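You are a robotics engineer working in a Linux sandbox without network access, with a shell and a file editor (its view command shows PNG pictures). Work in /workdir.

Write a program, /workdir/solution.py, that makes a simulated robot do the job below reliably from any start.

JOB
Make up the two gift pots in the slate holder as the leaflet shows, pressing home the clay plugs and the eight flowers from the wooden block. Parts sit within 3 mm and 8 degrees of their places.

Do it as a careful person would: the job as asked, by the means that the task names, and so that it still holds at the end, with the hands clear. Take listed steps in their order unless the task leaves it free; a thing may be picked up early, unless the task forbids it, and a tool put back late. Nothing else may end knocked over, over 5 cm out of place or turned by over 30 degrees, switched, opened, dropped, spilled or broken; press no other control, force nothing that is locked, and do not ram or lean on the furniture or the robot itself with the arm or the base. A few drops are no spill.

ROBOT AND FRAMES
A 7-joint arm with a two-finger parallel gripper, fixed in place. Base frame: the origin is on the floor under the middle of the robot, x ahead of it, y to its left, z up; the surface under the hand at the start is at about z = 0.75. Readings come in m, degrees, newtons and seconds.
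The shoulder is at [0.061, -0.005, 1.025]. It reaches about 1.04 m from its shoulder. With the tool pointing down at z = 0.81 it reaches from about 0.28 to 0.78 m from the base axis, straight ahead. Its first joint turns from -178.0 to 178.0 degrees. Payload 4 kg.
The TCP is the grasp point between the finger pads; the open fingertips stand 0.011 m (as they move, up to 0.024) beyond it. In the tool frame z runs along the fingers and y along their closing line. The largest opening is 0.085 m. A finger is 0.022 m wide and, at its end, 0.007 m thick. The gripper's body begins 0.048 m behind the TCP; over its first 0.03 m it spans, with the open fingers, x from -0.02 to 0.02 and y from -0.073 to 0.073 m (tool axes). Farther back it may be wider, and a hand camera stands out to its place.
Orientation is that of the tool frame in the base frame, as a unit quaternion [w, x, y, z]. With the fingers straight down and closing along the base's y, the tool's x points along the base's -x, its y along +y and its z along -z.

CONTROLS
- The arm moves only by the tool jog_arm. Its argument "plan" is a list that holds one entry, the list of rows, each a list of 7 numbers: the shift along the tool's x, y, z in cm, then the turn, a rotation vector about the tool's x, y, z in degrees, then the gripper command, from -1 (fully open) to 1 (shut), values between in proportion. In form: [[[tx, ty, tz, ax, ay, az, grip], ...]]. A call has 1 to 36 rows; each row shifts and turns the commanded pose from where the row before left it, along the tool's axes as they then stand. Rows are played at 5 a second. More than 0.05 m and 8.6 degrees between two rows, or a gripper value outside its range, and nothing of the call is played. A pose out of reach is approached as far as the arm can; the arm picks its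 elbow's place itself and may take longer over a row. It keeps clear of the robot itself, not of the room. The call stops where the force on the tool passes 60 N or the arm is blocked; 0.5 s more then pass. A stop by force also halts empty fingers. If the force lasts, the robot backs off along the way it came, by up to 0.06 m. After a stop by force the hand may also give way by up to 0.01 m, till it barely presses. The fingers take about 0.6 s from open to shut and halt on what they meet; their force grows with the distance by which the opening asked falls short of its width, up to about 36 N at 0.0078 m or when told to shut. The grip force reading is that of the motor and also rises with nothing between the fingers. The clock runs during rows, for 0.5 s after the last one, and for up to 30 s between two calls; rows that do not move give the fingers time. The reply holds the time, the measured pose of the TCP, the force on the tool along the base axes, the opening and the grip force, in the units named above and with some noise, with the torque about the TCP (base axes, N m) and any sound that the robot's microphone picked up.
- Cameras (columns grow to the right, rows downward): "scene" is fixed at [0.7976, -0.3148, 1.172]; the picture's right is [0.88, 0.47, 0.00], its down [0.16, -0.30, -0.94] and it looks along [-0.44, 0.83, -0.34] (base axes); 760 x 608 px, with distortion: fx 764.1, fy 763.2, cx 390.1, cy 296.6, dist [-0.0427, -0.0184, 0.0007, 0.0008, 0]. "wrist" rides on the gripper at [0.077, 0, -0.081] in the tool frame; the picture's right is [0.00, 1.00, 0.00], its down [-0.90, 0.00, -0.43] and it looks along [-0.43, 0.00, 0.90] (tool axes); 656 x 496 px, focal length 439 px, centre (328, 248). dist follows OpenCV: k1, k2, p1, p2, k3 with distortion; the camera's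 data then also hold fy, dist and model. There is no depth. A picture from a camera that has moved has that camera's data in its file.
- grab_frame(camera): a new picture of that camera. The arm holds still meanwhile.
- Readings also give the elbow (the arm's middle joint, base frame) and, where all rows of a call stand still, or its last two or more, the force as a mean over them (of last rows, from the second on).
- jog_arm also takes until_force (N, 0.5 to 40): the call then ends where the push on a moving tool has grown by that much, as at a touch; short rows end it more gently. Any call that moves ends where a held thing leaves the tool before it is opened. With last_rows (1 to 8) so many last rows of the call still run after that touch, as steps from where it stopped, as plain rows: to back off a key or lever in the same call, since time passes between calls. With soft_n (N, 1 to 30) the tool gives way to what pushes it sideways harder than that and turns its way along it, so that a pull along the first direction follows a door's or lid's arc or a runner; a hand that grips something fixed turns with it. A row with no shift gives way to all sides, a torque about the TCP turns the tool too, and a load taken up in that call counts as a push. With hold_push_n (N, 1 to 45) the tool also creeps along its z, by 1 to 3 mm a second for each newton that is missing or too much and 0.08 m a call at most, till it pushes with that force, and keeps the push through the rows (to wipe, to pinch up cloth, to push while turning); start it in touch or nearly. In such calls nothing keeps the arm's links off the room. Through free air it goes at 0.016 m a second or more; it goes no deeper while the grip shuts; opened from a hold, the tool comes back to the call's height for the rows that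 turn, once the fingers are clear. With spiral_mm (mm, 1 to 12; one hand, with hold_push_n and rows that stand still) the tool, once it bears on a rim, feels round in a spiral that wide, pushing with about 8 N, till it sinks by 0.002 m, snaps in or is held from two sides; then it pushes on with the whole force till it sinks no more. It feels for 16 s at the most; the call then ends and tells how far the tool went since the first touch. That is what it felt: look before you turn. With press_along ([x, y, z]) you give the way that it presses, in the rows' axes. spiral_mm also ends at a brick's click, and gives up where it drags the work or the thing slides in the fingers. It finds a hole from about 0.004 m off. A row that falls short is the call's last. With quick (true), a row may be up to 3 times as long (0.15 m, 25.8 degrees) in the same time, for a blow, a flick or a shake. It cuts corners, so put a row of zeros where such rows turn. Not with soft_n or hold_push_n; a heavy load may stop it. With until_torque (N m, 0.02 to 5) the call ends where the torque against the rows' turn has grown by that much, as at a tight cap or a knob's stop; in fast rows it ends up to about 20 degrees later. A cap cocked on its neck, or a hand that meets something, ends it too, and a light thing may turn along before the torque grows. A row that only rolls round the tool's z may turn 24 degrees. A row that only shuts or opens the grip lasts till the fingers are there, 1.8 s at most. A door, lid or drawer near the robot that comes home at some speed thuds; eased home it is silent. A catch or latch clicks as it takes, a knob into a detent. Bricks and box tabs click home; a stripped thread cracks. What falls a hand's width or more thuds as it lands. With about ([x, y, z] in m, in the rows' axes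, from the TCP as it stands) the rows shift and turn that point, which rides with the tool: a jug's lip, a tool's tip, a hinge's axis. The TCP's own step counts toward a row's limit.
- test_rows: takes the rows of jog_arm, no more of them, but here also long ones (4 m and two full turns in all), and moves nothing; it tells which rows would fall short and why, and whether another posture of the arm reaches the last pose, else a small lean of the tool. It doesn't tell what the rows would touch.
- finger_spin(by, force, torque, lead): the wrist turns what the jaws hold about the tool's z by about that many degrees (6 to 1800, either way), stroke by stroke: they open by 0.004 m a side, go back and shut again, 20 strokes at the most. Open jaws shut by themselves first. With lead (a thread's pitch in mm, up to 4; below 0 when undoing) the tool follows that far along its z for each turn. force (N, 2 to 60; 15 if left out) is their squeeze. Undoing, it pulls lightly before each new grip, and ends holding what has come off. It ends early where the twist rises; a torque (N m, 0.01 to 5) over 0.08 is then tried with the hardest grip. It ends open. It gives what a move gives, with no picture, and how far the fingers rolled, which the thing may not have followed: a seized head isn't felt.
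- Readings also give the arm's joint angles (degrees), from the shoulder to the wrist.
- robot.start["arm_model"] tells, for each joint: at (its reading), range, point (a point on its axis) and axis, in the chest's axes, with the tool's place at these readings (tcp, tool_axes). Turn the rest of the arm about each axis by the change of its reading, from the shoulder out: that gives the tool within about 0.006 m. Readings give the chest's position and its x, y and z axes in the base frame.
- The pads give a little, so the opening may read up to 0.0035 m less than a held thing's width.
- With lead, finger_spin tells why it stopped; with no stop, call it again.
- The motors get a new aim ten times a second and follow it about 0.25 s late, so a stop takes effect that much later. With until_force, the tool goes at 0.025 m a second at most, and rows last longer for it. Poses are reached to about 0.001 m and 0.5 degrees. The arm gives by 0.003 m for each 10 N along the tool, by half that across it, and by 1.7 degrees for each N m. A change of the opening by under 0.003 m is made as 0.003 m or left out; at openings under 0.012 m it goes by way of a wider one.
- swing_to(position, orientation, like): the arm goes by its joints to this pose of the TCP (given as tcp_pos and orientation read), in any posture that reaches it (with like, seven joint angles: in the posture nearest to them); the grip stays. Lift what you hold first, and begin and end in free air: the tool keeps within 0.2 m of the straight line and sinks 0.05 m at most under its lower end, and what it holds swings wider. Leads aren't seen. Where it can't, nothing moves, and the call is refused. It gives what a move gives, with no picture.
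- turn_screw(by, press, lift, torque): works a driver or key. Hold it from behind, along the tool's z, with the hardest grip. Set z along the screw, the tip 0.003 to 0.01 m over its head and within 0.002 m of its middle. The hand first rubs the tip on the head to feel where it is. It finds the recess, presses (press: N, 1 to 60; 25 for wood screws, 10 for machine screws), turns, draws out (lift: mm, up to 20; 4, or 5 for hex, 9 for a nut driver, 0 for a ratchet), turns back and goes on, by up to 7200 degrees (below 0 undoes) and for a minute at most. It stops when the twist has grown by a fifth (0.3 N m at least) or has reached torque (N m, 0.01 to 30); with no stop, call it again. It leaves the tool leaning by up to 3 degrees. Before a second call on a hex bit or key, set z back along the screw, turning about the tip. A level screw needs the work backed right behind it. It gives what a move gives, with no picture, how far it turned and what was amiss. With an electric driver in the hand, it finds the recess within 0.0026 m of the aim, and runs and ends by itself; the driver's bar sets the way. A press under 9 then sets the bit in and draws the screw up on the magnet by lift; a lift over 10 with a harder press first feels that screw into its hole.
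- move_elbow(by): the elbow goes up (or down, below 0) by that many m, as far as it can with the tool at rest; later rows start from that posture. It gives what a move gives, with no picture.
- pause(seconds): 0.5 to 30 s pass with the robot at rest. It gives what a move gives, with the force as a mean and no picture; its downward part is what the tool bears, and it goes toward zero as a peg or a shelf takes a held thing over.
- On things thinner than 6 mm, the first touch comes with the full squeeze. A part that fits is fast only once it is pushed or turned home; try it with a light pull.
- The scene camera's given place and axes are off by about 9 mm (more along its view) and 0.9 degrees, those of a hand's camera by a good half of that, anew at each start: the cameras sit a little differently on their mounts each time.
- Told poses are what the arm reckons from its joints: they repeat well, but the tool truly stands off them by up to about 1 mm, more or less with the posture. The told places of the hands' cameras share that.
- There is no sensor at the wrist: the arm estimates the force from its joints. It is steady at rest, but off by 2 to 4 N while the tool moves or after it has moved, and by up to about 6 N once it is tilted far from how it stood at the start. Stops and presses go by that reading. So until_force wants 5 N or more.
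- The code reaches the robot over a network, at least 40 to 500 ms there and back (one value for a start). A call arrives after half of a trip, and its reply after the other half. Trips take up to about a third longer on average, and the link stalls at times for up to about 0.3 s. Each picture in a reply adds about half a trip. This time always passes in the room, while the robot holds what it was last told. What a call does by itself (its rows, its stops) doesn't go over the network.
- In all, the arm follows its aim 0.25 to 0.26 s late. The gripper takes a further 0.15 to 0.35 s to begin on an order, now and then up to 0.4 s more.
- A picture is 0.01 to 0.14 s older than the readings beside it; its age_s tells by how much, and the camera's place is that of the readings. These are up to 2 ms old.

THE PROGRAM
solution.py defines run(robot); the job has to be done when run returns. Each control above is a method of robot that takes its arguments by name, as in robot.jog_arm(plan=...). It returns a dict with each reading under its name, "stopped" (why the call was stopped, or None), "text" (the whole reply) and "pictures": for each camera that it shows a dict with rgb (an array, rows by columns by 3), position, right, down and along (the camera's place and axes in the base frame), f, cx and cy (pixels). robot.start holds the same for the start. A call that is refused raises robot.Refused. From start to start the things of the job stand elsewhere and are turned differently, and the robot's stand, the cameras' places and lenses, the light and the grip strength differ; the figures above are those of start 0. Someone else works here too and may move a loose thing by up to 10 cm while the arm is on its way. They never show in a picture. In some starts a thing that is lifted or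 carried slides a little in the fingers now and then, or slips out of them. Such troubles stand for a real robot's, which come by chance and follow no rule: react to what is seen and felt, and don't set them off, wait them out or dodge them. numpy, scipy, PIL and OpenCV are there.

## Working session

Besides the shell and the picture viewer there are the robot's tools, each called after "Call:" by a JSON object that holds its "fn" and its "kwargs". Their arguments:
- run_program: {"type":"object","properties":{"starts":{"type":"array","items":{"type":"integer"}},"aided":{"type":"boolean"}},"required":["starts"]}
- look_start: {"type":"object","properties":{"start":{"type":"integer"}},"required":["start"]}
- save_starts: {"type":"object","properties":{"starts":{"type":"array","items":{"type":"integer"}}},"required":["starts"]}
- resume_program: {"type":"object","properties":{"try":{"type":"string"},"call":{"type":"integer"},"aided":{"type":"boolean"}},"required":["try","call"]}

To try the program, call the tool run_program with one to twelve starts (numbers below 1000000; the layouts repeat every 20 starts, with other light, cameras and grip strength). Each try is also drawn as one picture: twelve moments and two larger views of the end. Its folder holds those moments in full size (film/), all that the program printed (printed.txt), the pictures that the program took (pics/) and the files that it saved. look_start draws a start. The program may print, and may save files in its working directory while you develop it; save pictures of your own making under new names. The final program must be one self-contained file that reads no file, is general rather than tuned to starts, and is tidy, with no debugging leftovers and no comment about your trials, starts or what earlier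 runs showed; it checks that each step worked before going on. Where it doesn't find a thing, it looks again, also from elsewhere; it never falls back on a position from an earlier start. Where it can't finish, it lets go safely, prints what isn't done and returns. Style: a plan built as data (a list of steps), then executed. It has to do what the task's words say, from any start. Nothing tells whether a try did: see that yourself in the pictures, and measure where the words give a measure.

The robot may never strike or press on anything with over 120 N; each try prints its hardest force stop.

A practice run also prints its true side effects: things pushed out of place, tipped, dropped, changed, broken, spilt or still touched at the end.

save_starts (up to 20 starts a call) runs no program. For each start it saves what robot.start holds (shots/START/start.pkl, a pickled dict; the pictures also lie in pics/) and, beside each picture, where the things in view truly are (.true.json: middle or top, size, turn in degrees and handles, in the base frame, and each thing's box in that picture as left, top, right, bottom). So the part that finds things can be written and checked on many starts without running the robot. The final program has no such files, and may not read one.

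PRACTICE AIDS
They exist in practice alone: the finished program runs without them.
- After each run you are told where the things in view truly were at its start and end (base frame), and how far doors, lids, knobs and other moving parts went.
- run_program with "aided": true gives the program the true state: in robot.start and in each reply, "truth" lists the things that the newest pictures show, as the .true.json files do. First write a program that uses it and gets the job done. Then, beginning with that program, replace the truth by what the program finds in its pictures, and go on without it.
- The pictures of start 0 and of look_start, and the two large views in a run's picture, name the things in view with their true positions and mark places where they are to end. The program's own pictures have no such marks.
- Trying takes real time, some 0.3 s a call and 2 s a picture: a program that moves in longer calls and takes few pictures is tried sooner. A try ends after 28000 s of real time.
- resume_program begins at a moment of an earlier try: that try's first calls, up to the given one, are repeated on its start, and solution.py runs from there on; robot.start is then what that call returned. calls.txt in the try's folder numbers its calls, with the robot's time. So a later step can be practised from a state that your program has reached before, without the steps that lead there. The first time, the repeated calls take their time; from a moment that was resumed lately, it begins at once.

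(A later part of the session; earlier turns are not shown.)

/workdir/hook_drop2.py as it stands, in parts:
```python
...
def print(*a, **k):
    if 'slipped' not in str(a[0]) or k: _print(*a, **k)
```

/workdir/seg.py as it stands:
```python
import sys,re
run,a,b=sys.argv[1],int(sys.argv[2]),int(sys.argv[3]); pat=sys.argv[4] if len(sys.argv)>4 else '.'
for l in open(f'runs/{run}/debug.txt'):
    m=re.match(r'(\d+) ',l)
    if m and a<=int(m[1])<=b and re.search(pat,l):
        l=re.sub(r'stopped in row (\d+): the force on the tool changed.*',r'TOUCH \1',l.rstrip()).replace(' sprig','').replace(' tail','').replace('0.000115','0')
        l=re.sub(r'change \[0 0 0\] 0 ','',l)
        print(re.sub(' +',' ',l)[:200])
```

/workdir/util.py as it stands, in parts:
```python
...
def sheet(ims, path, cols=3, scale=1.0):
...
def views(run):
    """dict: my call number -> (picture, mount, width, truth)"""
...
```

```bash
cd /workdir && cat src/d_bench.py
```

```text
# ---------------------------------------------------------------- what lies where

SURE = 0.55  # the score from which a fit is believed


class Bench:
    """What is known of the things on the table, and how to find them in pictures."""

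    def __init__(self):
        self.board, self.grey = None, None
        self.poses = {}  # the holder, the block, pots, plugs, and flowers that have fallen
        self.seated = {}  # pot or plug: side of the holder
        self.rack = {}  # hole of the block: flower
        self.planted = {}  # (plug, hole): flower

    def shape_of(self, part):
        if part is HOLDER:
            return holder_shape(self.seated.values())
        return POTTED if part.shape is PLUG and part in self.seated else part.shape

    def seat(self, part, side):
        """Where the foot of a pot or plug belongs."""
        return apply(self.poses[HOLDER], SOCKETS[side] + (PLUG_SEAT * UP if part.shape is PLUG else 0))

    def skew(self, plug):
        """By how many degrees a seated plug misses having a hole to the front."""
        return wrap(yaw_of(self.poses[plug]) - yaw_of(self.poses[HOLDER]), 120)

    def in_rack(self, hole):
        block = self.poses[BLOCK]
        return at_height(block, BOARD_TOP if block[2, 3] > BOARD_TOP - BOARD.height / 2 else TABLE_TOP) @ pose(RACK[hole])

    def in_plug(self, plug, hole):
        return pose(apply(self.poses[plug], HOLES[hole]) - PLANTED_DEPTH * UP)

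    def standing_flowers(self, without=None):
        return ([(flower, self.in_rack(hole)) for hole, flower in self.rack.items() if hole != without] +
                [(flower, self.in_plug(*place)) for place, flower in self.planted.items() if place != without])

    def has_lost(self, flower):
        return [kind for kind, _ in self.standing_flowers()].count(flower) < FLOWERS[flower]

    def past_flowers(self, view):
        return view.without([apply(T, hull) for flower, T in self.standing_flowers() for hull in flower.shape.hulls])

    def bodies(self, without=None):
        """Points on each thing."""
        things = [(part, T) for part, T in self.poses.items() if part is not without]
        return [apply(T, part.shape.body) for part, T in things + self.standing_flowers(without)]

    def obstacles(self, without=None):
        """The things, and a funnel round the board beyond which the leaflet and other things stand.

        What the part that is left out lies on is not among them.
        """
        x, y, _ = BOARD.size / 2
        behind = [(s, y + 0.03 + h / 2, h) for s, h in grid(span(0.46, 0.02), np.arange(0, 0.28, 0.02))]
        beside = [(side * (x + 0.08 + h / 2), s, h) for side, s, h in grid((1, -1), span(y, 0.02), np.arange(0, 0.15, 0.02))]
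        points = np.vstack(self.bodies(without) + [apply(self.board, behind + beside)])
        floor = apply(self.poses[without], without.shape.body)[:, 2].min() if without in self.poses else 0
        return points[points[:, 2] > floor + 0.004]

    def ground_under(self, points, bases=(HOLDER, BLOCK)):
        """For each point the height of the table, of the board or of one of the bases, whichever is under it."""
        heights = np.full(len(points), TABLE_TOP)
        for slab, T in [(BOARD, self.board)] + [(base.shape, self.poses[base]) for base in bases if base in self.poses]:
            over = (np.abs(apply(inverse(T), points)) < slab.size / 2 + 0.002)[:, :2].all(axis=1)
            heights[over] = T[2, 3] + slab.height
        return heights

    def highest_between(self, a, b):
        points = np.vstack(self.bodies() + [[[*a[:2], BOARD_TOP + PLUG.height]]])
        near = cdist(points[:, :2], np.linspace(a[:2], b[:2], 20)).min(axis=1) < 0.14
        return points[near, 2].max()

    def spots(self, part):
        """A grid over the board and the table round it, each point at the height at which the part would rest there."""
        points = apply(self.board, grid(span(0.49, 0.005), span(0.24, 0.005), [0]))
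        points[:, 2] = self.ground_under(points, () if isinstance(part.shape, Slab) else (HOLDER, BLOCK))
        if HOLDER in self.poses and isinstance(part.shape, Lathe):
            points = np.vstack([points] + [self.seat(part, side) for side in SOCKETS])
        return points

    def hue(self, rgb):
        """Colours in the terms of a part's colour."""
        log = np.log((rgb + 4) / (self.grey + 4))
        return np.stack([log.mean(axis=-1), log[..., 0] - log[..., 1], log[..., 2] - log[..., 1]], axis=-1)

    def hue_at(self, points, view):
        return self.hue(sample(view.smooth, view.project(points)))

    def coloured(self, points, part, views):
        """For each point the share of the views in which it has the part's colour."""
        shown = np.array([view.shows(view.project(points)) for view in views])
        match = np.array([part.matches(self.hue_at(points, view)) for view in views])
        return (shown & match).sum(axis=0) / np.maximum(shown.sum(axis=0), 1)

    def has_colour(self, part, T, views):
        """The share of the part at pose T that has its colour."""
        if part in FLOWERS:
            return self.coloured(middle(part.shape, T) + disc(0.004, 0.002), part, views).mean()
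        return self.coloured(apply(T, part.shape.height * 0.8 * UP) + disc(0.012, 0.006), part, views).mean()

    def stem_strays(self, flower, T, view):
        """Whether the stem of a held flower, thought to be at pose T, shows to one side of that."""
        leans, stem = span(25, 1), line(0.003 * UP, (flower.waist - 0.022) * UP, 20)[:, :3]
        points = np.array([apply(turned(T, middle(flower.shape, T), turn(view.tool[:3, 0], lean)), stem) for lean in leans])
        mismatch = norm((self.hue_at(points, view) - STEM_COLOUR) / [1, 0.15, 0.4], axis=-1)
        likeness = np.exp(-mismatch ** 2).mean(axis=1)
        debug("strays", likeness[abs(leans) >= 3].max() - likeness[abs(leans) <= 1].max(), leans[likeness.argmax()], likeness.max())  #DBG
        return likeness[abs(leans) >= 3].max() > likeness[abs(leans) <= 1].max() + 0.1

    def leaning(self, place, view):
        """The pose of a flower that stands loose in its hole, from where its head shows."""
        flower, T = self.planted[place], self.in_plug(*place)
        view = view.without([apply(S, kind.shape.hulls[0]) for kind, S in self.standing_flowers(place) if kind is flower])
        head, radius = middle(flower.shape, T), flower.shape.radius
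        heads, points = head + disc(0.008, 0.0005), head + disc(0.008 + radius, 0.001)
        colour = np.median(self.hue_at(head + disc(0.004, 0.001), view), axis=0)
        likeness = np.exp(-norm((self.hue_at(points, view) - colour) / [0.7, 0.3, 0.4], axis=1) ** 2)
        fits = (cdist(heads, points) < radius) @ ((likeness - 0.3) * view.shows(view.project(points)))
        debug("leaning", (heads[fits.argmax()] - head) * 1000)  #DBG
        return turned(T, T[:3, 3], aligning(UP, heads[fits.argmax()] - T[:3, 3]))

    def find_board(self, views):
        """The board is the plain rectangle. Its y axis is set to point away from the robot."""
        axis, kernel = span(0.7, 0.005), span(0.45, 0.005)
        centre = np.mean([view.camera[:3, 3] for view in views], axis=0) * [1, 1, 0]
        points = centre + grid(axis, axis, [BOARD_TOP])
        rough = np.min([np.where(v.shows(v.project(points)), sample(v.roughness(), v.project(points)), 1) for v in views], axis=0)
        plain = np.float32(rough < np.sort(rough)[int(BOARD.size[:2].prod() / 2 / 0.005 ** 2)]).reshape(len(axis), -1)
        guesses = []
        for yaw in range(0, 180, 3):
            beyond = (np.abs(grid(kernel, kernel, [0]) @ turn("z", yaw)) - BOARD.size / 2)[:, :2].max(axis=1)
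            weights = np.float32(beyond < -0.005) - 2 * (np.abs(beyond - 0.01) < 0.015)
            share = cv2.filter2D(plain, -1, weights.reshape(len(kernel), -1))
            guesses.append((at_height(pose(points[share.argmax()], turn("z", yaw)), TABLE_TOP), share.max()))
        guesses = [best_near(BOARD, T, disc(0.06, 0.004), span(2, 1), views, 2)[0] for T, _ in best(guesses, 4)]
        (T, score), = best([fit(BOARD, T, views, STANDING) for T in guesses], 1)
        debug("board", T[:3, 3], yaw_of(T), score)  #DBG
        if score < 0.3:
            return False
        away = T[:3, 1] @ (T[:3, 3] - SHOULDER) > 0
        self.board = pose([*T[:2, 3], TABLE_TOP], turn("z", yaw_of(T) + (0 if away else 180)))
        top = apply(self.board, grid(span(0.33, 0.01), span(0.15, 0.01), [BOARD.height]))
        self.grey = np.median(np.vstack([sample(v.rgb, v.project(top))[v.shows(v.project(top))] for v in views]), axis=0)
        return True

    def refit_board(self, view):
        self.board = at_height(fit(BOARD, self.board, [view], STANDING, (8, 6, 4, 3, 2))[0], TABLE_TOP)

    def board_edges(self):
        """Points along the foot of the board's edges, each with the direction that leads away from the board."""
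        half, edges = BOARD.size / 2, []
        for i, side in ((0, 1), (0, -1), (1, 1), (1, -1)):
            out, along = side * self.board[:3, i], self.board[:3, 1 - i]
            edges += [(self.board[:3, 3] + half[i] * out + s * along, out) for s in span(half[1 - i] - 0.04, 0.03)]
        return edges

    def find(self, part, views):
        """Search the whole bench for a part, standing or lying."""
        shape, spots, views = self.shape_of(part), self.spots(part), [self.past_flowers(view) for view in views]
        rests = [(np.eye(4), range(0, 180, 5) if isinstance(shape, Slab) else [0])]
        rests += [(shape.resting(part.lies_at), range(0, 360, 12))] if part.lies_at else []
        fits = []
        for rest, spins in rests:
            likely = spots[self.coloured(spots + middle(shape, rest), part, views) > 0.5]
            tiles, guesses = np.floor(likely[:, :2] / 0.1), []
            for tile in np.unique(tiles, axis=0):
                here = likely[(tiles == tile).all(axis=1)]
                centre = here.mean(axis=0)
                guesses.append(best_near(shape, pose(centre) @ rest, here - centre, spins, views, 2.5, coarse=True))
            fits += [self.closer(part, T, views, 0.006) for T, _ in best(guesses, 8)]
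            if any(score > 0.7 for _, score in fits):
                break
        debug("find", part.name, [score for _, score in best(fits, 3)])  #DBG
        return bool(fits) and self.believe(part, *best(fits, 1)[0])

    def flower_signs(self, flower, view):
        """For each pixel how much it is like the middle of this flower's head and like a stem, and whether it counts."""
        hue, colour = np.float32(self.hue(view.smooth)), np.array(flower.colour[:3])
        pixels = view.f / (view.camera[2, 3] - BOARD_TOP - 0.01)  # to the metre
        radius, reach = flower.shape.radius * pixels, 1.6 * (flower.shape.height - flower.waist) * pixels
        weights = colour * ([1, 1, 1] if flower is COTTON_BOLL else [0.2, 1, 1])
        tint = blurred(hue @ weights / (colour @ weights), 0.2 * radius)
        ring = [np.roll(tint, np.round(point[:2]).astype(int), axis=(0, 1)) for point in circle([0, 0, 0], reach, 12)]
        contrast = np.maximum(blurred(tint, 0.35 * radius) - np.sort(ring, axis=0)[-4], 0)
        head = np.tanh(contrast / 0.35) * blurred(flower.matches(hue), 0.4 * radius)
        kernel = cv2.getStructuringElement(cv2.MORPH_ELLIPSE, (int(0.008 * pixels) | 1,) * 2)
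        ridge = cv2.morphologyEx(hue @ np.float32([-0.3, -1, -1]), cv2.MORPH_TOPHAT, kernel)
        stem = blurred(np.minimum(ridge / 0.3, 1), 0.0008 * pixels)
        head *= 0.5 + 0.5 * np.minimum(1.5 * cv2.dilate(stem, kernel, iterations=5), 1)
        return np.dstack([head, stem, np.ones_like(stem)]) * view.clear[..., None]

    def find_flower(self, flower, views, least):
        """Search for a fallen flower, which may lie or lean in any way: heads that two views agree on, then their stems."""
        signs = [self.flower_signs(flower, self.past_flowers(view)) for view in views]
        length, chance = flower.waist, np.random.default_rng(0)
        along = np.r_[np.linspace(flower.shape.height - length + 0.004, length - 0.002, 14), length + 0.002]

        def seen(points, sign):
            total = sum(sample(image, view.project(points)) for image, view in zip(signs, views))
            return total[..., sign] / np.maximum(total[..., 2], 2)

        def best_of(heads, axes):
            stem = seen(heads[:, None] - axes[:, None] * along[:, None], 1)
            merit = seen(heads, 0) * (0.85 * stem[:, :-2].mean(axis=1) + 0.15 * (stem[:, -2] - stem[:, -1]))
            return heads[merit.argmax()], axes[merit.argmax()], merit.max()

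        space = grid(span(0.49, 0.005), span(0.24, 0.005), np.arange(0.005, 0.17, 0.005))
        space = apply(self.board, space[(np.abs(space) < BOARD.size / 2)[:, :2].all(axis=1) | (space[:, 2] < 0.025)])
        space = space[np.argsort(-seen(space, 0))[:20000]]
        fits = []
        while len(space) and len(fits) < 30:
            head, axes = space[0], unit(chance.normal(size=(8000, 3)))
            space, axes = space[norm(space - head, axis=1) > 0.012], axes[axes[:, 2] * length < head[2] - TABLE_TOP + 0.005]
            head, axis, score = best_of(head + 0 * axes, axes)
            for spread in np.geomspace(0.003, 0.0003, 12):
                at_head, at_tip = chance.normal(0, spread, (2, 500, 3))
                head, axis, score = best_of(head + at_head, unit(axis * length + at_head - at_tip))
            fits.append((pose(head - axis * length, aligning(UP, axis)), score))
        (T, score), = best(fits, 1)
        debug_fit(self, flower, T, score, views[0])  #DBG
        if score > least:
            self.poses[flower] = T
        return score > least

    def closer(self, part, T, views, reach):
        """The best pose of a part within reach of T, and its score."""
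        shape, upright = self.shape_of(part), tilt_of(T) < 20
        if reach:
            spins = [0] if upright and isinstance(shape, Lathe) else span(9, 3)
            T, _ = best_near(shape, T, disc(reach, reach / 6), spins, views, 2, coarse=True)
        T, score = fit(shape, T, views, STANDING if upright else LOOSE, least=0.6 if reach else 0.3)
        if reach and upright and part.shape is PLUG:
            T, _ = best_near(shape, T, disc(0, 1), span(60, 5), views, 1)
            T, score = fit(shape, T, views, STANDING)
        return T, score * (part is HOLDER or part is BLOCK or part in self.seated or self.has_colour(part, T, views) > 0.5)

    def believe(self, part, T, score):
        """Note a part's pose if its score allows. What sits in the holder moves with it."""
        if score < SURE:
            return False
        if part in (HOLDER, BLOCK) and part in self.poses:
            if abs(wrap(yaw_of(T) - yaw_of(self.poses[part]))) > 90:
                T = T @ pose(rotation=turn("z", 180))
            for other in self.seated if part is HOLDER else ():
                self.poses[other] = T @ inverse(self.poses[HOLDER]) @ self.poses[other]
        self.poses[part] = T
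        return True

    def confirm(self, part, view, reach=0.012):
        """Is the part still about where it was? If so its pose is brought up to date."""
        view = self.past_flowers(view)
        T, score = self.closer(part, self.poses[part], [view], 0)
        moved, better = self.closer(part, self.poses[part], [view], reach)
        debug("  direct", score, "searched", better)  #DBG
        if better > score + 0.04:
            T, score = moved, better
        debug_fit(self, part, T, score, view)  #DBG
        return self.believe(part, T, score)

    def is_unmoved(self, part, view):
        T, score = self.closer(part, self.poses[part], [self.past_flowers(view)], 0)
        debug("unmoved", part.name, score, (T - self.poses[part])[:3, 3] * 1000)  #DBG
        return score > 0.66 and alike(T, self.poses[part], 0.003)

    def turn_to_holes(self, plug, view):
        """See how a plug that is full of flowers is turned, by the holes that show past their heads."""
        view = view.without([apply(T, flower.shape.hulls[0]) for flower, T in self.standing_flowers()])
        self.poses[plug], _ = best_near(MOUTHS, self.poses[plug], disc(0, 1), span(30, 0.5), [view], 1)

    def read_rack(self, views):
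        """Note which flower stands in which hole of the block."""
        self.rack = {}
        for hole in range(len(RACK)):
            (flower, share), = best([(f, self.has_colour(f, self.in_rack(hole), views)) for f in FLOWERS], 1)
            if share > 0.6:
                self.rack[hole] = flower
        debug("rack", [f.name[:3] for f in self.rack.values()])  #DBG


def best(scored, n):
    return sorted(scored, key=lambda pair: -pair[1])[:n]
```

```bash
cd /workdir && python3 seg.py 060_start148 398 733 "fit bunny|ways|drag|choose" | head -80
```

```text
400 choose [0.5497 0.3321 1.053 ] roll -64.1 lean 25 gap 0.196 cost 0.332
402 choose [0.4611 0.1944 1.053 ] roll -55.9 lean 25 gap 0.21 cost 0.321
404 choose [0.6173 0.1312 1.053 ] roll 1.75 lean 25 gap 0.194 cost 0.295
406 choose [0.338 0.4686 1.053 ] roll 0.679 lean 25 gap 0.157 cost 0.00848
408 choose [0.3165 0.3111 1.053 ] roll -5.49 lean 25 gap 0.207 cost 0.0583
410 choose [0.4747 0.3536 1.053 ] roll 4.55 lean 25 gap 0.151 cost 0.0738
413 choose [0.506 0.3551 1.073 ] roll 6.47 lean 25 gap 0.176 cost 0.0424
415 choose [0.4263 0.2072 1.073 ] roll 0.511 lean 25 gap 0.231 cost 0.0317
417 choose [0.594 0.1993 1.073 ] roll -5.47 lean 25 gap 0.202 cost 0.0604
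419 fit bunny [0.5396 0.2535 0.7623] yaw -29.3 tilt 79.7 score 0.698 err [2.6 -0.5 -0.7] 10.7 85
419 choose [0.5031 0.3083 0.9253] roll -4.83 lean 25 gap 0.0785 cost 0.0285
421 choose [0.4527 0.2088 0.9253] roll 2 lean 25 gap 0.0844 cost 0.0436
423 choose [0.5634 0.1955 0.9253] roll 8.78 lean 25 gap 0.0792 cost 0.0779
425 fit bunny [0.5387 0.2537 0.7631] yaw -32.6 tilt 83.7 score 0.769 err [1.7 -0.3 0.1] 7.43 85
425 ways (204.3, 13.299999999999999) misses 0 tilt 0
425 choose [0.5359 0.2565 0.7873] roll 24.3 lean 0 gap -0.00182 cost 34.7
425 drag [-0.0346 0.02 0. ]
431 choose [0.4802 0.3041 1.073 ] roll 9.11 lean 25 gap 0.186 cost 0.123
433 choose [0.3917 0.1607 1.073 ] roll 4.15 lean 25 gap 0.251 cost 0.0442
435 choose [0.5582 0.143 1.073 ] roll -1.02 lean 25 gap 0.223 cost 0.0323
437 fit bunny [0.5403 0.2547 0.7617] yaw -29.9 tilt 80.9 score 0.667 err [3.3 0.7 -1.3] 10.1 85
437 choose [0.5036 0.3093 0.9249] roll -4.89 lean 25 gap 0.0782 cost 0.0441
439 choose [0.4534 0.2099 0.9249] roll 1.92 lean 25 gap 0.0835 cost 0.0453
441 choose [0.564 0.1968 0.9249] roll 8.67 lean 25 gap 0.079 cost 0.0766
443 fit bunny [0.539 0.254 0.7627] yaw -31.7 tilt 82.8 score 0.764 err [2 -0 -0.3] 8.28 85
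443 ways (205.0, 13.299999999999999) misses 0 tilt 0
443 choose [0.5362 0.2568 0.7869] roll 24.6 lean 0 gap -0.00226 cost 35.9
443 drag [-0.0346 0.02 0. ]
449 choose [0.4807 0.3043 1.073 ] roll 9.11 lean 25 gap 0.186 cost 0.123
451 choose [0.3922 0.1609 1.073 ] roll 4.15 lean 25 gap 0.251 cost 0.0464
453 choose [0.5586 0.1432 1.073 ] roll -1.03 lean 25 gap 0.223 cost 0.0314
455 fit bunny [0.5414 0.2551 0.7585] yaw -17.3 tilt 63.6 score 0.683 err [4.4 1.1 -4.5] 22.7 85
455 choose [0.5042 0.3093 0.9242] roll -4.85 lean 25 gap 0.0776 cost 0.0419
457 choose [0.4542 0.2101 0.9242] roll 1.94 lean 25 gap 0.0827 cost 0.0431
459 choose [0.5645 0.197 0.9242] roll 8.67 lean 25 gap 0.0783 cost 0.0762
461 fit bunny [0.5393 0.2544 0.7631] yaw -31.8 tilt 82.7 score 0.763 err [2.3 0.4 0.1] 8.23 85
461 ways (201.2, 13.299999999999999) misses 0 tilt 0
461 choose [0.5364 0.2572 0.7873] roll 24.4 lean 0 gap -0.00185 cost 34.8
461 drag [0. 0.04 0. ]
467 choose [0.4808 0.3048 1.073 ] roll 9.08 lean 25 gap 0.186 cost 0.122
469 choose [0.3924 0.1614 1.073 ] roll 4.1 lean 25 gap 0.25 cost 0.045
471 choose [0.5589 0.1438 1.073 ] roll -1.08 lean 25 gap 0.223 cost 0.0307
473 fit bunny [0.5402 0.2542 0.7618] yaw -29.7 tilt 80.7 score 0.699 err [3.2 0.2 -1.2] 10.3 85
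473 choose [0.5036 0.3089 0.925 ] roll -4.85 lean 25 gap 0.0783 cost 0.0439
475 choose [0.4533 0.2095 0.925 ] roll 1.96 lean 25 gap 0.0838 cost 0.0451
477 choose [0.5639 0.1963 0.925 ] roll 8.72 lean 25 gap 0.079 cost 0.0775
479 fit bunny [0.5389 0.2539 0.7632] yaw -30.7 tilt 81.8 score 0.768 err [1.9 -0.1 0.2] 9.28 85
479 ways (197.4, 13.299999999999999) misses 0 tilt 0
479 choose [0.5361 0.2566 0.7874] roll 24.8 lean 0 gap -0.00176 cost 34.6
479 drag [-0.0346 0.02 0. ]
488 choose [0.55 0.2974 1.053 ] roll -1.26 lean 25 gap 0.183 cost 0.136
490 choose [0.458 0.1681 1.053 ] roll -7.91 lean 25 gap 0.214 cost 0.0737
492 choose [0.6178 0.1321 1.053 ] roll 1.67 lean 25 gap 0.193 cost 0.0569
494 choose [0.338 0.4695 1.053 ] roll 0.626 lean 25 gap 0.157 cost 0.00843
496 choose [0.3166 0.312 1.053 ] roll -5.56 lean 25 gap 0.208 cost 0.0601
498 choose [0.4748 0.3547 1.053 ] roll 4.47 lean 25 gap 0.151 cost 0.0745
501 choose [0.4808 0.3042 1.073 ] roll 9.14 lean 25 gap 0.186 cost 0.0678
503 choose [0.3923 0.1608 1.073 ] roll 4.17 lean 25 gap 0.251 cost 0.045
505 choose [0.5587 0.1431 1.073 ] roll -1.01 lean 25 gap 0.223 cost 0.0303
507 fit bunny [0.5402 0.2548 0.7619] yaw -35.4 tilt 87.3 score 0.692 err [3.2 0.8 -1.1] 4.58 85
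507 choose [0.5037 0.3094 0.9247] roll -4.89 lean 25 gap 0.0779 cost 0.0434
509 choose [0.4536 0.2101 0.9247] roll 1.91 lean 25 gap 0.0834 cost 0.0416
511 choose [0.564 0.197 0.9247] roll 8.65 lean 25 gap 0.0789 cost 0.0776
513 fit bunny [0.5392 0.2542 0.763 ] yaw -36.2 tilt 87.3 score 0.77 err [2.2 0.2 0] 3.8 85
513 ways (212.6, 3.0) misses 0 tilt 0
513 choose [0.5363 0.2571 0.7872] roll 23.3 lean 0 gap -0.00195 cost 35.1
513 drag [0. 0.04 0. ]
519 choose [0.4799 0.3048 1.073 ] roll 9.02 lean 25 gap 0.185 cost 0.118
521 choose [0.3916 0.1613 1.073 ] roll 4.06 lean 25 gap 0.251 cost 0.044
523 choose [0.5581 0.1439 1.073 ] roll -1.11 lean 25 gap 0.223 cost 0.0312
525 fit bunny [0.5404 0.2547 0.7615] yaw -36.6 tilt 88.4 score 0.767 err [3.4 0.7 -1.5] 3.41 85
525 choose [0.5039 0.3092 0.9244] roll -4.86 lean 25 gap 0.0777 cost 0.0443
527 choose [0.4538 0.21 0.9244] roll 1.93 lean 25 gap 0.0831 cost 0.045
529 choose [0.5642 0.1969 0.9244] roll 8.67 lean 25 gap 0.0786 cost 0.0764
531 fit bunny [0.5392 0.2542 0.7631] yaw -35.7 tilt 86.3 score 0.815 err [2.2 0.2 0.1] 4.29 85
531 ways (212.2, 3.0) misses 0 tilt 0
531 choose [0.5364 0.2571 0.7873] roll 23 lean 0 gap -0.00191 cost 35
531 drag [0. 0.04 0. ]
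538 choose [0.4798 0.305 1.073 ] roll 9 lean 25 gap 0.185 cost 0.0978
540 choose [0.3916 0.1614 1.073 ] roll 4.04 lean 25 gap 0.251 cost 0.0456
```

```bash
cd /workdir && ls runs/060_start148 runs/060_start148/pics | head -40; sed -n 1,400p runs/060_start148/calls.txt | sed -n 395,440p; cat util.py
```

```text
runs/060_start148:
calls.txt
debug.txt
film
film.png
pics
printed.txt
solution.py
states.txt
views.pkl

runs/060_start148/pics:
1000_wrist.json
1000_wrist.png
1002_wrist.json
1002_wrist.png
1014_wrist.json
1014_wrist.png
1016_wrist.json
1016_wrist.png
1018_wrist.json
1018_wrist.png
1020_wrist.json
1020_wrist.png
1022_wrist.json
1022_wrist.png
1024_wrist.json
1024_wrist.png
1027_wrist.json
1027_wrist.png
1029_wrist.json
1029_wrist.png
1031_wrist.json
1031_wrist.png
1033_wrist.json
1033_wrist.png
1035_wrist.json
1035_wrist.png
1037_wrist.json
1037_wrist.png
395 904.0 s jog_arm
396 904.4 s grab_frame
397 906.5 s jog_arm
398 909.2 s jog_arm
399 911.0 s move_elbow
400 913.4 s jog_arm
import cv2, numpy as np
def sheet(ims, path, cols=3, scale=1.0):
    ims=[cv2.resize(i,None,fx=scale,fy=scale,interpolation=cv2.INTER_AREA if scale<1 else cv2.INTER_CUBIC) for i in ims]
    h=max(i.shape[0] for i in ims); w=max(i.shape[1] for i in ims)
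    rows=(len(ims)+cols-1)//cols
    out=np.zeros((rows*h,cols*w,3),np.uint8)
    for k,i in enumerate(ims):
        if i.ndim==2: i=np.dstack([i]*3)
        out[k//cols*h:k//cols*h+i.shape[0],k%cols*w:k%cols*w+i.shape[1]]=i
    cv2.imwrite(path,out[:,:,::-1])
import glob, json
def pics(run, cam='wrist'):
    out=[]
    for f in sorted(glob.glob(f'runs/{run}/pics/*_{cam}.png')):
        p=json.load(open(f[:-4]+'.json')); p={k:(np.array(v) if isinstance(v,list) else v) for k,v in p.items()}
        p['rgb']=cv2.imread(f)[:,:,::-1].copy(); p['n']=int(f.split('/')[-1].split('_')[0]); out.append(p)
    return out
def truth(start):
    T={}
    for c in ['scene','wrist']:
        for t in json.load(open(f'shots/{start%20}/pics/000_{c}.true.json'))['things']: T.setdefault(t['name'],{})[tuple(t['centre'])]=t
    return {k:list(v.values()) for k,v in T.items()}
import pickle
def log(run):
    return pickle.load(open(f'runs/{run}/log.pkl','rb'))
def things(L):
    T={}
    for l in L:
        for t in l[2]: T.setdefault(t['name'],{})[tuple(t['centre'])]=t
    return {k:list(v.values()) for k,v in T.items()}
def views(run):
    """dict: my call number -> (picture, mount, width, truth)"""
    L=[]
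    with open(f'runs/{run}/views.pkl','rb') as f:
        while True:
            try: L.append(pickle.load(f))
            except EOFError: break
    files=sorted(glob.glob(f'runs/{run}/pics/*_wrist.png'), key=lambda f:int(f.split('/')[-1].split('_')[0]))[1:]
    class D(dict):
        def __getitem__(s,k):
            f,l=dict.__getitem__(s,k)
            p=json.load(open(f[:-4]+'.json')); p={k:(np.array(v) if isinstance(v,list) else v) for k,v in p.items()}
            p['rgb']=cv2.imread(f)[:,:,::-1].copy()
            T=np.eye(4); T[:3,3]=p['position']; T[:3,:3]=np.column_stack([p[k] for k in ('right','down','along')])
            c,s_=np.cos(np.radians(-25.59)),np.sin(np.radians(-25.59)); R=T[:3,:3]@(np.array([[c,0,s_],[0,1,0],[-s_,0,c]])@np.array([[0,-1,0],[1,0,0],[0,0,1]])).T
            p['tcp']=l[4] if len(l)>4 else p['position']-R@[0.0767,0,-0.0813]
            return (p,)+tuple(l[1:4])
    if len(files)!=len(L): print('count differs',len(files),len(L))
    return D({l[0]:(f,l) for f,l in zip(files,L)})
def crops(run, ns, path='v/a.png', box=(90,400,180,480), cols=4, scale=1.3):
    V=views(run); ims=[]
    for n in ns:
        im=V[n][0]['rgb'][box[0]:box[1],box[2]:box[3]].copy(); cv2.putText(im,str(n),(5,20),0,0.6,(255,0,0),2); ims.append(im)
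    sheet(ims,path,cols,scale)
def call_of(run):
    """picture number -> call number"""
    calls=[l.split() for l in open(f'runs/{run}/calls.txt') if 'grab_frame' in l]
    ns=sorted(int(f.split('/')[-1].split('_')[0]) for f in glob.glob(f'runs/{run}/pics/*_wrist.png'))[1:]
    return {n:(int(c[0]),float(c[1])) for n,c in zip(ns,calls)}
```

```bash
cd /workdir && cat src/a_geometry.py
```

```text
"""Make up the two gift pots: pots into the holder, plugs into the pots, flowers into the plugs.

Everything is found with the wrist camera, by fitting the edges of simple models to its pictures.
A pose is a 4 x 4 matrix in the base frame; a part's frame has its origin under its foot, z up its axis.
"""
import copy
from contextlib import suppress
from dataclasses import dataclass

import cv2
import numpy as np
from scipy.spatial.distance import cdist
from scipy.spatial.transform import Rotation


class Setback(Exception):
    """A step did not go as it should; it may be tried again."""


# ---------------------------------------------------------------- geometry

UP = np.array([0.0, 0.0, 1.0])
inverse = np.linalg.inv
norm = np.linalg.norm


def pose(position=(0, 0, 0), rotation=np.eye(3)):
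    T = np.eye(4)
    T[:3, :3], T[:3, 3] = rotation, position
    return T


def turn(axis, degrees):
    """Rotation about a vector, or about the axis 'x', 'y' or 'z'."""
    axis = np.eye(3)["xyz".index(axis)] if isinstance(axis, str) else unit(axis)
    return Rotation.from_rotvec(axis * degrees, degrees=True).as_matrix()


def turned(T, pivot, rotation):
    return pose(pivot, rotation) @ pose(-pivot) @ T


def raised(T, height):
    return pose(height * UP) @ T


def at_height(T, z):
    return raised(T, z - T[2, 3])


def apply(T, points):
    return np.asarray(points) @ T[:3, :3].T + T[:3, 3]


def unit(v):
    return v / (norm(v, axis=-1, keepdims=True) + 1e-12)


def wrap(degrees, period=360):
    return (degrees + period / 2) % period - period / 2


def bearing(v):
    return np.degrees(np.arctan2(v[1], v[0]))


def angle(a, b):
    return np.degrees(np.arccos(np.clip(unit(a) @ unit(b), -1, 1)))


def yaw_of(T):
    return bearing(T[:3, 0])


def tilt_of(T):
    return angle(T[:3, 2], UP)


def alike(S, T, distance):
    """Whether two poses are within this distance and about 4 degrees of each other."""
    return norm(S[:3, 3] - T[:3, 3]) < distance and norm(S[:3, :3] - T[:3, :3]) < 0.1


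def aligning(a, b):
    """The least rotation that brings direction a to direction b."""
    return turn(np.cross(a, b), angle(a, b))


def grid(*axes):
    return np.stack(np.meshgrid(*axes, indexing="ij"), axis=-1).reshape(-1, len(axes)).astype(float)


def span(half, step):
    n = int(round(half / step))
    return np.arange(-n, n + 1) * step


def disc(radius, step):
    points = grid(span(radius, step), span(radius, step), [0])
    return points[norm(points, axis=1) <= 1.01 * radius]


# ---------------------------------------------------------------- shapes
# edges(eye) lists the edge points in sight from eye, each as a position and a tangent.

def circle(centre, radius, n):
    a = np.linspace(0, 2 * np.pi, n, endpoint=False)
    ring = np.c_[np.cos(a), np.sin(a), 0 * a]
    return np.c_[np.add(centre, radius * ring), np.cross(UP, ring)]


def line(a, b, n):
    a, b = np.array(a, float), np.array(b, float)
    return np.c_[a + np.outer((np.arange(n) + 0.5) / n, b - a), np.tile(unit(b - a), (n, 1))]


class Lathe:
    """A round body given by its profile (radius, height), with marks on its top."""

    def __init__(self, profile, rings, sides, marks=()):
        self.profile, self.rings, self.sides, self.marks = np.array(profile), rings, sides, list(marks)
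        self.radius, self.height = self.profile.max(axis=0)
        self.body = np.vstack([circle([0, 0, z], r, 16)[:, :3] for r, z in self.profile])
        self.hulls = [self.body]
        solid = np.zeros((700, 400), np.uint8)
        cv2.fillPoly(solid, [np.round(self.profile * 1e4 + [0, 50]).astype(np.int32)], 1)
        self.solid = cv2.erode(solid, np.ones((7, 7))) > 0

    def outline(self, eye):
        parts = [circle([0, 0, self.profile[i, 1]], self.profile[i, 0], n) for i, n in self.rings]
        for i, n in self.sides:
            (r0, z0), (r1, z1) = self.profile[i:i + 2]
            grazing = (r0 + (r1 - r0) / (z1 - z0) * (eye[2] - z0)) / (norm(eye[:2]) + 1e-9)
            for side in (1, -1) if abs(grazing) < 1 else ():
                a = np.arctan2(eye[1], eye[0]) + side * np.arccos(grazing)
                c, s = np.cos(a), np.sin(a)
                parts.append(line([r0 * c, r0 * s, z0], [r1 * c, r1 * s, z1], n))
        E = np.vstack(parts)
        rays = E[:, None, :3] + unit(eye - E[:, :3])[:, None] * np.arange(0.001, 0.07, 0.002)[:, None]
        r = np.clip(np.hypot(rays[..., 0], rays[..., 1]) * 1e4, 0, 399).astype(int)
        z = np.clip(rays[..., 2] * 1e4 + 50, 0, 699).astype(int)
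        return E[~self.solid[z, r].any(axis=1)]

    def edges(self, eye):
        return np.vstack([self.outline(eye)] + (self.marks if eye[2] > self.height + 0.02 else []))

    def resting(self, tilt):
        """Its pose when it rests at this tilt with its middle over the origin."""
        R = turn("y", tilt)
        return pose([-R[0, 2] * self.height / 2, 0, -(self.profile @ [-abs(R[2, 0]), R[2, 2]]).min()], R)


class Slab:
    """A box, with marks on or over its top."""

    def __init__(self, length, width, height, marks=()):
        self.size, self.height, self.marks = np.array([length, width, height]), height, list(marks)
        solid = grid(*[np.linspace(-0.5, 0.5, int(side / 0.006)) for side in (length, width)], (0.3, 0.65, 1))
        self.body = solid[(np.abs(solid[:, :2]) == 0.5).any(axis=1) | (solid[:, 2] == 1)] * self.size

    def edges(self, eye):
        x, y, h = self.size * [0.5, 0.5, 1]
        corners = np.array([[-x, -y, h], [x, -y, h], [x, y, h], [-x, y, h]])
        parts = list(self.marks)
        for a, b in zip(corners, np.roll(corners, -1, axis=0)):
            n = int(30 * norm(b - a) / (x + y))
            parts.append(line(a, b, n))
            if np.cross(b - a, UP) @ (eye - a) > 0:
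                parts.append(line(a - h * UP, b - h * UP, n // 2))
        return np.vstack(parts)

    outline = edges


class Sprig:
    """A thin stem with a round head; head is the height of the head's middle."""

    def __init__(self, height, head, radius):
        self.height, self.head, self.radius = height, head, radius
        ball = unit(grid(*[(-1, 0, 1)] * 3)) * [radius, radius, height - head]
        self.stem = np.outer(np.arange(2 * head - height - 0.013, 0.01, -0.008), UP)  # where it can be pinched
        self.body = np.vstack([ball + head * UP, line([0, 0, 0], head * UP, 8)[:, :3]])
        self.hulls = [1.35 * ball + head * UP, grid((-0.0022, 0.0022), (-0.0022, 0.0022), (0, head))]


class Pads:
    """The finger pads of the open gripper, in the tool frame."""

    height = 0

    def edges(self, eye):
        x, w, tip, root = 0.011, 0.04255, 0.0114, -0.0262
        parts = []
        for s in (1, -1):
            parts += [line([x, s * (w + t), tip - 0.004], [x, s * (w + t), root + 0.001], 24) for t in (0.00133, 0.0064)]
            parts += [line([x, s * (w + 0.0023), root], [x, s * (w + 0.0054), root], 8),
                      line([x - 0.003, s * w, tip], [0.004 - x, s * w, tip], 16),
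                      line([-x, s * w, tip - 0.005], [-x, s * w, root + 0.002], 24)]
        return np.vstack(parts)


class Mouths:
    """The rims of a plug's holes."""

    height = 0

    def edges(self, eye):
        return np.vstack([circle(hole, 0.0032, 24) for hole in HOLES.values()])


def middle(shape, T):
    """The middle of a shape at pose T; of a flower, the middle of its head."""
    return apply(T, [0, 0, shape.head if isinstance(shape, Sprig) else shape.height / 2])


# ---------------------------------------------------------------- the parts

TABLE_TOP, BOARD_TOP = 0.75, 0.759
SOCKETS = {"left": np.array([-0.052, 0, 0.01]), "right": np.array([0.052, 0, 0.01])}  # their floors, in the holder
HOLES = {name: turn("z", a) @ [r, 0, 0.0567] for name, r, a in (
    ("front", 0.015, -90), ("back right", 0.015, 30), ("back left", 0.015, 150), ("middle", 0, 0))}  # in a plug
RACK = grid((-0.03, 0.03), (-0.075, -0.025, 0.025, 0.075), [0.005])  # where the stems end in the block
PLUG_SEAT = 0.0055  # from a pot's foot to the foot of its plug
PLANTED_DEPTH = 0.0145

PADS, MOUTHS = Pads(), Mouths()
BOARD = Slab(0.7, 0.34, 0.009)
POT = Lathe([(0, 0), (0.0182, 0), (0.0275, 0.0395), (0.031, 0.0395), (0.0317, 0.0537), (0.0291, 0.0537),
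             (0.0255, 0.0395), (0.0165, 0.003), (0, 0.003)],
            rings=[(1, 30), (3, 40), (4, 48), (5, 48)], sides=[(1, 8), (3, 3)])
PLUG = Lathe([(0, 0), (0.015, 0), (0.0244, 0.033), (0.0244, 0.0567), (0, 0.0567)],
             rings=[(1, 24), (3, 60)], sides=[(1, 7), (2, 5)],
             marks=[circle(hole, r, 12) for hole in HOLES.values() for r in (0.0032, 0.0019)])
POTTED = Lathe([(0, 0.034), (0.031, 0.034), (0.0317, 0.0482), (0.0291, 0.0482), (0.0255, 0.035), (0.0244, 0.035),
                (0.0244, 0.0567), (0, 0.0567)],
               rings=[(2, 48), (3, 48), (6, 60)], sides=[], marks=PLUG.marks)  # a plug with the rim of its pot


def holder_shape(filled=()):
    """The holder: an empty socket shows its edge, a filled one the rim of its pot."""
    return Slab(0.21, 0.084, 0.03, [circle(floor + POT.height * UP, POT.radius, 36) if side in filled else
                                    circle(floor + 0.0188 * UP, 0.024, 36) for side, floor in SOCKETS.items()])


@dataclass(eq=False)
class Part:
    name: str
    shape: object
    colour: tuple  # against the grey board, as logarithms: brightness, red to green, blue to green; leeway of brightness
    width: float = 0  # the opening of the jaws that hold it
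    waist: float = 0  # the height at which it is held
    lies_at: float = 0  # the tilt of a pot or plug that lies on its side

    def matches(self, hue):
        leeway = [self.colour[3]] + 2 * [0.22 + 0.25 * np.hypot(*self.colour[1:3])]
        return norm((hue - self.colour[:3]) / leeway, axis=-1) < 1


HOLDER = Part("slate holder", holder_shape(), (-0.55, -0.08, 0.08, 0.5))
BLOCK = Part("flower block", Slab(0.104, 0.2, 0.025, [circle(p + 0.02 * UP, 0.0022, 10) for p in RACK]),
             (-0.33, 0.27, -0.4, 0.9))
WHITE_POT = Part("white pot", POT, (-0.1, -0.01, -0.04, 1.3), 0.063, 0.0466, 72)
BLUE_POT = Part("blue pot", POT, (-1.3, -0.69, 0.61, 1.6), 0.063, 0.0466, 72)
GREEN_PLUG = Part("green plug", PLUG, (-0.87, -0.39, -0.63, 1.2), 0.049, 0.05, 74)
BROWN_PLUG = Part("brown plug", PLUG, (-0.8, 0.32, -0.38, 0.9), 0.049, 0.05, 74)
BUNNY_TAIL = Part("bunny tail", Sprig(0.073, 0.0615, 0.007), (-0.68, 0.57, -0.06, 1.2), 0.0133, 0.0615)
STATICE = Part("statice sprig", Sprig(0.068, 0.06, 0.008), (-0.63, 0.35, 0.69, 1.2), 0.0152, 0.06)
STRAW_FLOWER = Part("straw flower", Sprig(0.101, 0.09, 0.011), (-0.29, 0.2, -1.03, 1.2), 0.0203, 0.09)
COTTON_BOLL = Part("cotton boll", Sprig(0.102, 0.091, 0.011), (0.3, 0.0, -0.06, 0.7), 0.0203, 0.091)
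STEM_COLOUR, STEM_WIDTH = (-0.8, -0.12, -0.5), 0.003
FLOWERS = {BUNNY_TAIL: 3, STATICE: 3, STRAW_FLOWER: 1, COTTON_BOLL: 1}  # how many of each there are
```

```bash
cd /workdir && python3 -c "
from util import *
V=views('060_start148'); ks=sorted(V.keys()); print(ks[:40])
ims=[]
for n in [421,423,425,443,479,531]:
    k=min(ks,key=lambda k:abs(k-n)); im=V[k][0]['rgb'].copy(); cv2.putText(im,str(k),(5,20),0,0.6,(255,0,0),2); ims.append(im)
sheet(ims,'v/a.png',3,1.0)
"; cat runs/060_start148/printed.txt | head -20
```

```text
count differs 240 241
[402, 404, 406, 408, 410, 412, 415, 417, 419, 421, 423, 425, 433, 435, 437, 439, 441, 443, 451, 453, 455, 457, 459, 461, 469, 471, 473, 475, 477, 479, 490, 492, 494, 496, 498, 500, 503, 505, 507, 509]
bunny tail into the green plug, back left: the bunny tail cannot be taken by its head
bunny tail into the green plug, back left: the bunny tail cannot be taken by its head
bunny tail into the green plug, back left: the bunny tail cannot be taken by its head
bunny tail into the green plug, back left: the bunny tail cannot be taken by its head
bunny tail into the green plug, back left: the bunny tail cannot be taken by its head
bunny tail into the green plug, back left: the bunny tail cannot be taken by its head
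bunny tail into the green plug, back left: the bunny tail cannot be taken by its head
bunny tail into the green plug, back left: the bunny tail cannot be taken by its head
Not done: ['bunny tail into the green plug, back left']
```

View /workdir/v/a.png

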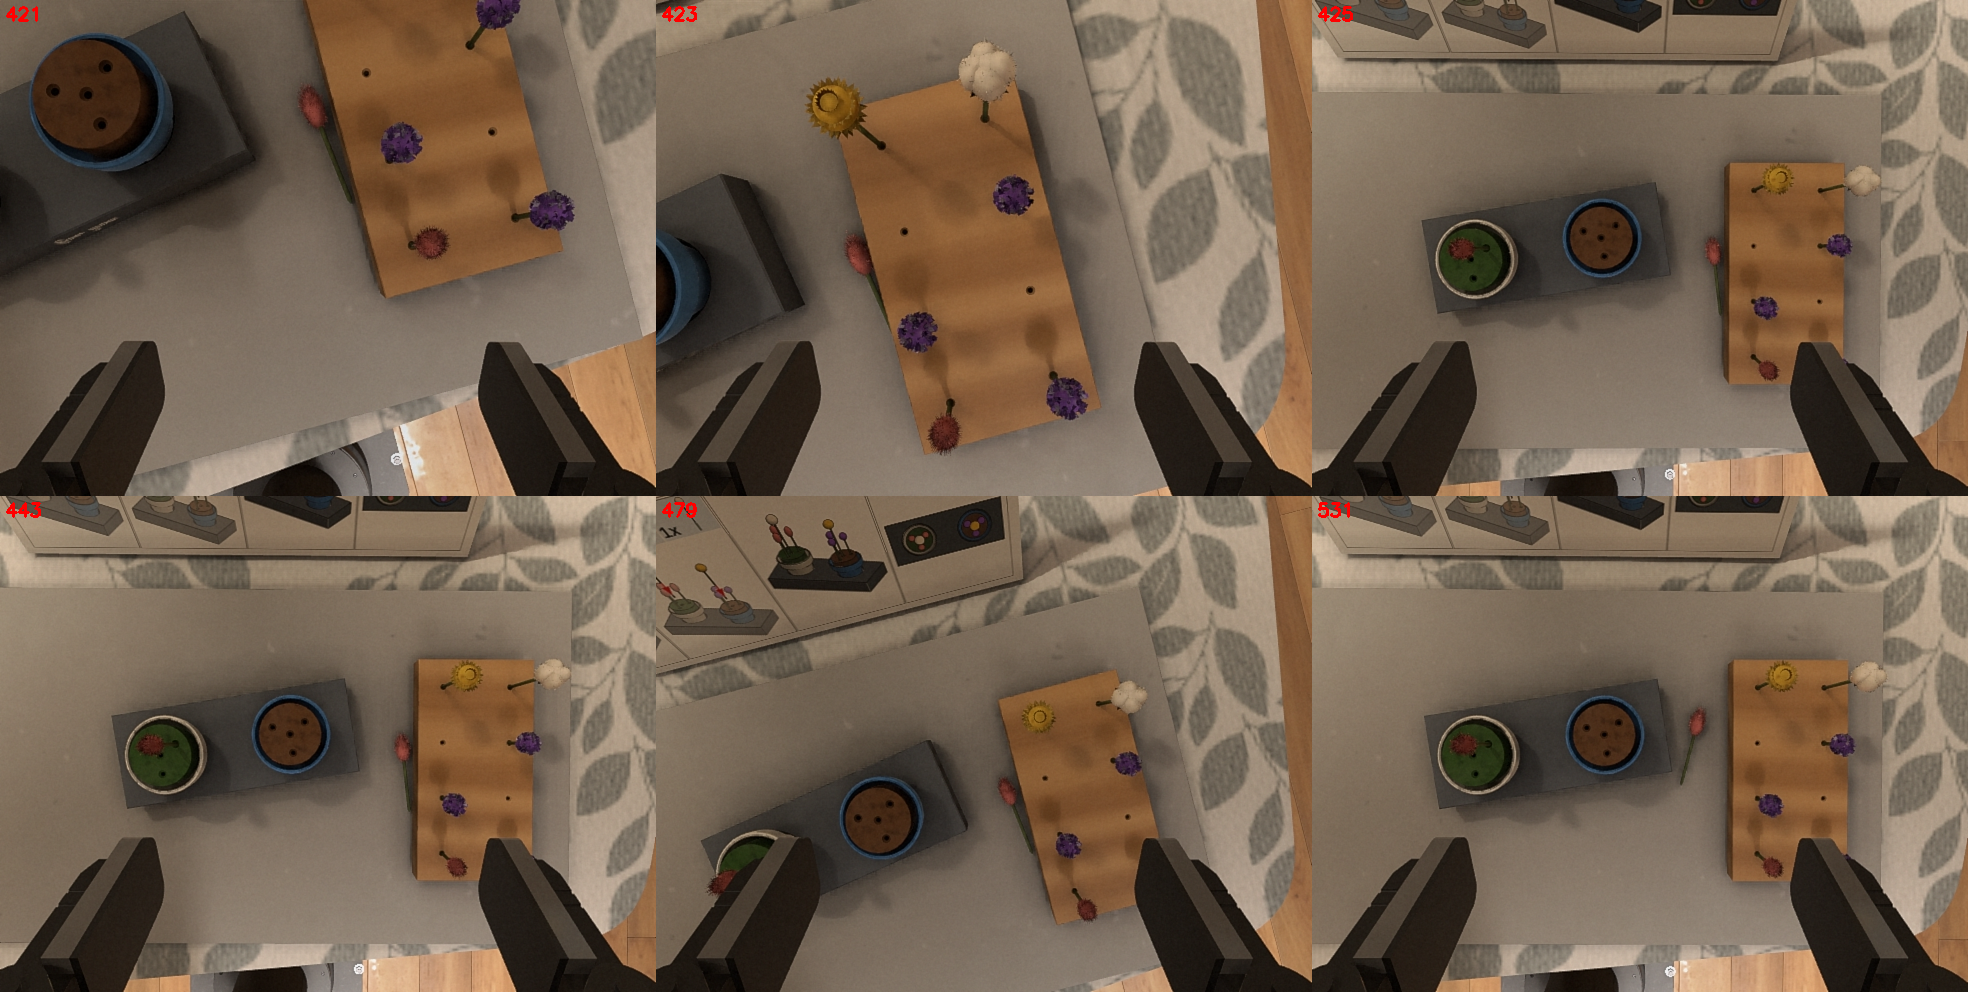

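```bash
cd /workdir && python3 seg.py 060_start148 530 1200 "ways|drag|fit bunny" | awk '!/fit bunny/ || (++c%2==0)' | cut -c1-120 | head -100
```

```text
531 ways (212.2, 3.0) misses 0 tilt 0
531 drag [0. 0.04 0. ]
544 fit bunny [0.5389 0.2901 0.7612] yaw -51.7 tilt 85.6 score 0.905 err [1.9 0.1 -1.8] -5.74 85
550 ways (34.5, 13.299999999999999) misses 0 tilt 0
550 drag [-0.0346 -0.02 0. ]
563 fit bunny [0.5347 0.2946 0.7614] yaw -50.0 tilt 86.3 score 0.888 err [1.7 0.6 -1.6] 2.98 85
569 ways (37.1, 13.299999999999999) misses 0 tilt 0
569 drag [-0.02 -0.0346 0. ]
597 fit bunny [0.5348 0.2945 0.7617] yaw -49.9 tilt 86.0 score 0.886 err [1.8 0.5 -1.3] 3.07 85
603 ways (36.6, 13.299999999999999) misses 0 tilt 0
603 drag [-0.02 -0.0346 0. ]
616 fit bunny [0.535 0.2947 0.7613] yaw -50.4 tilt 86.6 score 0.888 err [2 -0.3 -1.7] 2.62 85
622 ways (36.2, 13.299999999999999) misses 0 tilt 0
622 drag [-0.02 -0.0346 0. ]
635 fit bunny [0.5352 0.295 0.7618] yaw -46.9 tilt 84.0 score 0.889 err [2.2 -0 -1.2] 6.08 85
641 ways (39.7, 13.299999999999999) misses 0 tilt 0
641 drag [-0.02 -0.0346 0. ]
654 fit bunny [0.5328 0.2978 0.7611] yaw -44.2 tilt 84.4 score 0.889 err [1.8 -0.2 -1.9] 8.83 85
660 ways (249.9, 3.0) misses 0 tilt 24
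660 drag [-0.02 -0.0346 0. ]
689 fit bunny [0.5306 0.3009 0.7603] yaw -43.0 tilt 86.8 score 0.869 err [1.6 0.9 -2.7] 16 85
695 ways (253.0, 3.0) misses 0 tilt 24
695 drag [-0. -0.04 0. ]
708 fit bunny [0.5306 0.3009 0.7611] yaw -43.2 tilt 86.9 score 0.873 err [1.6 -0.1 -1.9] 15.8 85
714 ways (254.8, 3.0) misses 0 tilt 24
714 drag [-0. -0.04 0. ]
727 fit bunny [0.531 0.3009 0.7611] yaw -43.9 tilt 87.7 score 0.878 err [2 -0.1 -1.9] 15.1 85
733 ways (253.6, 3.0) misses 0 tilt 24
733 drag [-0. -0.04 0. ]
746 fit bunny [0.5312 0.302 0.7607] yaw -45.3 tilt 88.7 score 0.867 err [2.2 0 -2.3] 13.7 85
752 ways (250.9, 13.299999999999999) misses 0 tilt 0
752 drag [-0. -0.04 0. ]
781 fit bunny [0.5314 0.3022 0.7613] yaw -43.3 tilt 86.7 score 0.868 err [2.4 0.2 -1.7] 15.7 85
787 ways (248.6, 3.0) misses 0 tilt 24
787 drag [-0. -0.04 0. ]
800 fit bunny [0.5314 0.302 0.7612] yaw -43.1 tilt 86.6 score 0.849 err [1.4 0 -1.8] 15.9 85
806 ways (254.0, 3.0) misses 0 tilt 24
806 drag [-0. -0.04 0. ]
819 fit bunny [0.5315 0.3024 0.7612] yaw -42.7 tilt 86.2 score 0.855 err [1.5 0.4 -1.8] 16.3 85
825 ways (247.5, 3.0) misses 0 tilt 24
825 drag [-0. -0.04 0. ]
838 fit bunny [0.5315 0.3026 0.7608] yaw -44.0 tilt 87.4 score 0.849 err [1.5 0.6 -2.2] 15 85
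844 ways (250.2, 3.0) misses 0 tilt 24
844 drag [-0. -0.04 0. ]
872 fit bunny [0.5314 0.3024 0.7612] yaw -43.7 tilt 87.2 score 0.845 err [1.4 0.4 -1.8] 15.3 85
878 ways (254.1, 3.0) misses 0 tilt 24
878 drag [-0. -0.04 0. ]
890 fit bunny [0.5317 0.3025 0.7613] yaw -43.4 tilt 86.9 score 0.867 err [1.7 0.5 -1.7] 15.6 85
896 ways (243.5, 3.0) misses 0 tilt 24
896 drag [-0. -0.04 0. ]
909 fit bunny [0.5317 0.3027 0.7612] yaw -43.2 tilt 86.6 score 0.864 err [1.7 0.7 -1.8] 15.8 85
915 ways (251.4, 3.0) misses 0 tilt 24
915 drag [-0. -0.04 0. ]
927 fit bunny [0.5317 0.3026 0.7608] yaw -42.8 tilt 86.4 score 0.879 err [1.7 0.6 -2.2] 16.2 85
933 ways (246.4, 13.299999999999999) misses 0 tilt 0
933 drag [-0. -0.04 0. ]
962 fit bunny [0.5317 0.3028 0.7611] yaw -42.9 tilt 86.5 score 0.87 err [1.7 0.8 -1.9] 16.1 85
968 ways (248.3, 3.0) misses 0 tilt 24
968 drag [-0. -0.04 0. ]
981 fit bunny [0.532 0.303 0.761] yaw -42.5 tilt 86.2 score 0.87 err [2 0 -2] 16.5 85
987 ways (251.8, 3.0) misses 0 tilt 24
987 drag [-0. -0.04 0. ]
1000 fit bunny [0.5319 0.3029 0.7614] yaw -42.6 tilt 86.2 score 0.861 err [1.9 -0.1 -1.6] 16.4 85
1006 ways (249.0, 3.0) misses 0 tilt 24
1006 drag [-0. -0.04 0. ]
1019 fit bunny [0.5322 0.3032 0.7611] yaw -42.7 tilt 86.5 score 0.871 err [2.2 0.2 -1.9] 16.3 85
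1025 ways (247.2, 3.0) misses 0 tilt 24
1025 drag [-0. -0.04 0. ]
1054 fit bunny [0.5322 0.3032 0.7619] yaw -42.9 tilt 86.5 score 0.869 err [2.2 0.2 -1.1] 16.1 85
1060 ways (251.3, 3.0) misses 0 tilt 24
1060 drag [-0. -0.04 0. ]
1073 fit bunny [0.5322 0.3032 0.7612] yaw -42.6 tilt 86.5 score 0.875 err [1.2 0.2 -1.8] 16.4 85
1079 ways (250.6, 3.0) misses 0 tilt 24
1079 drag [-0. -0.04 0. ]
1092 fit bunny [0.5322 0.3034 0.7603] yaw -43.7 tilt 87.5 score 0.864 err [1.2 0.4 -2.7] 15.3 85
1098 ways (249.7, 3.0) misses 0 tilt 24
1098 drag [-0. -0.04 0. ]
1111 fit bunny [0.5327 0.3036 0.7612] yaw -42.6 tilt 86.2 score 0.859 err [1.7 0.6 -1.8] 16.4 85
1117 ways (257.7, 3.0) misses 0 tilt 24
1117 drag [-0. -0.04 0. ]
```

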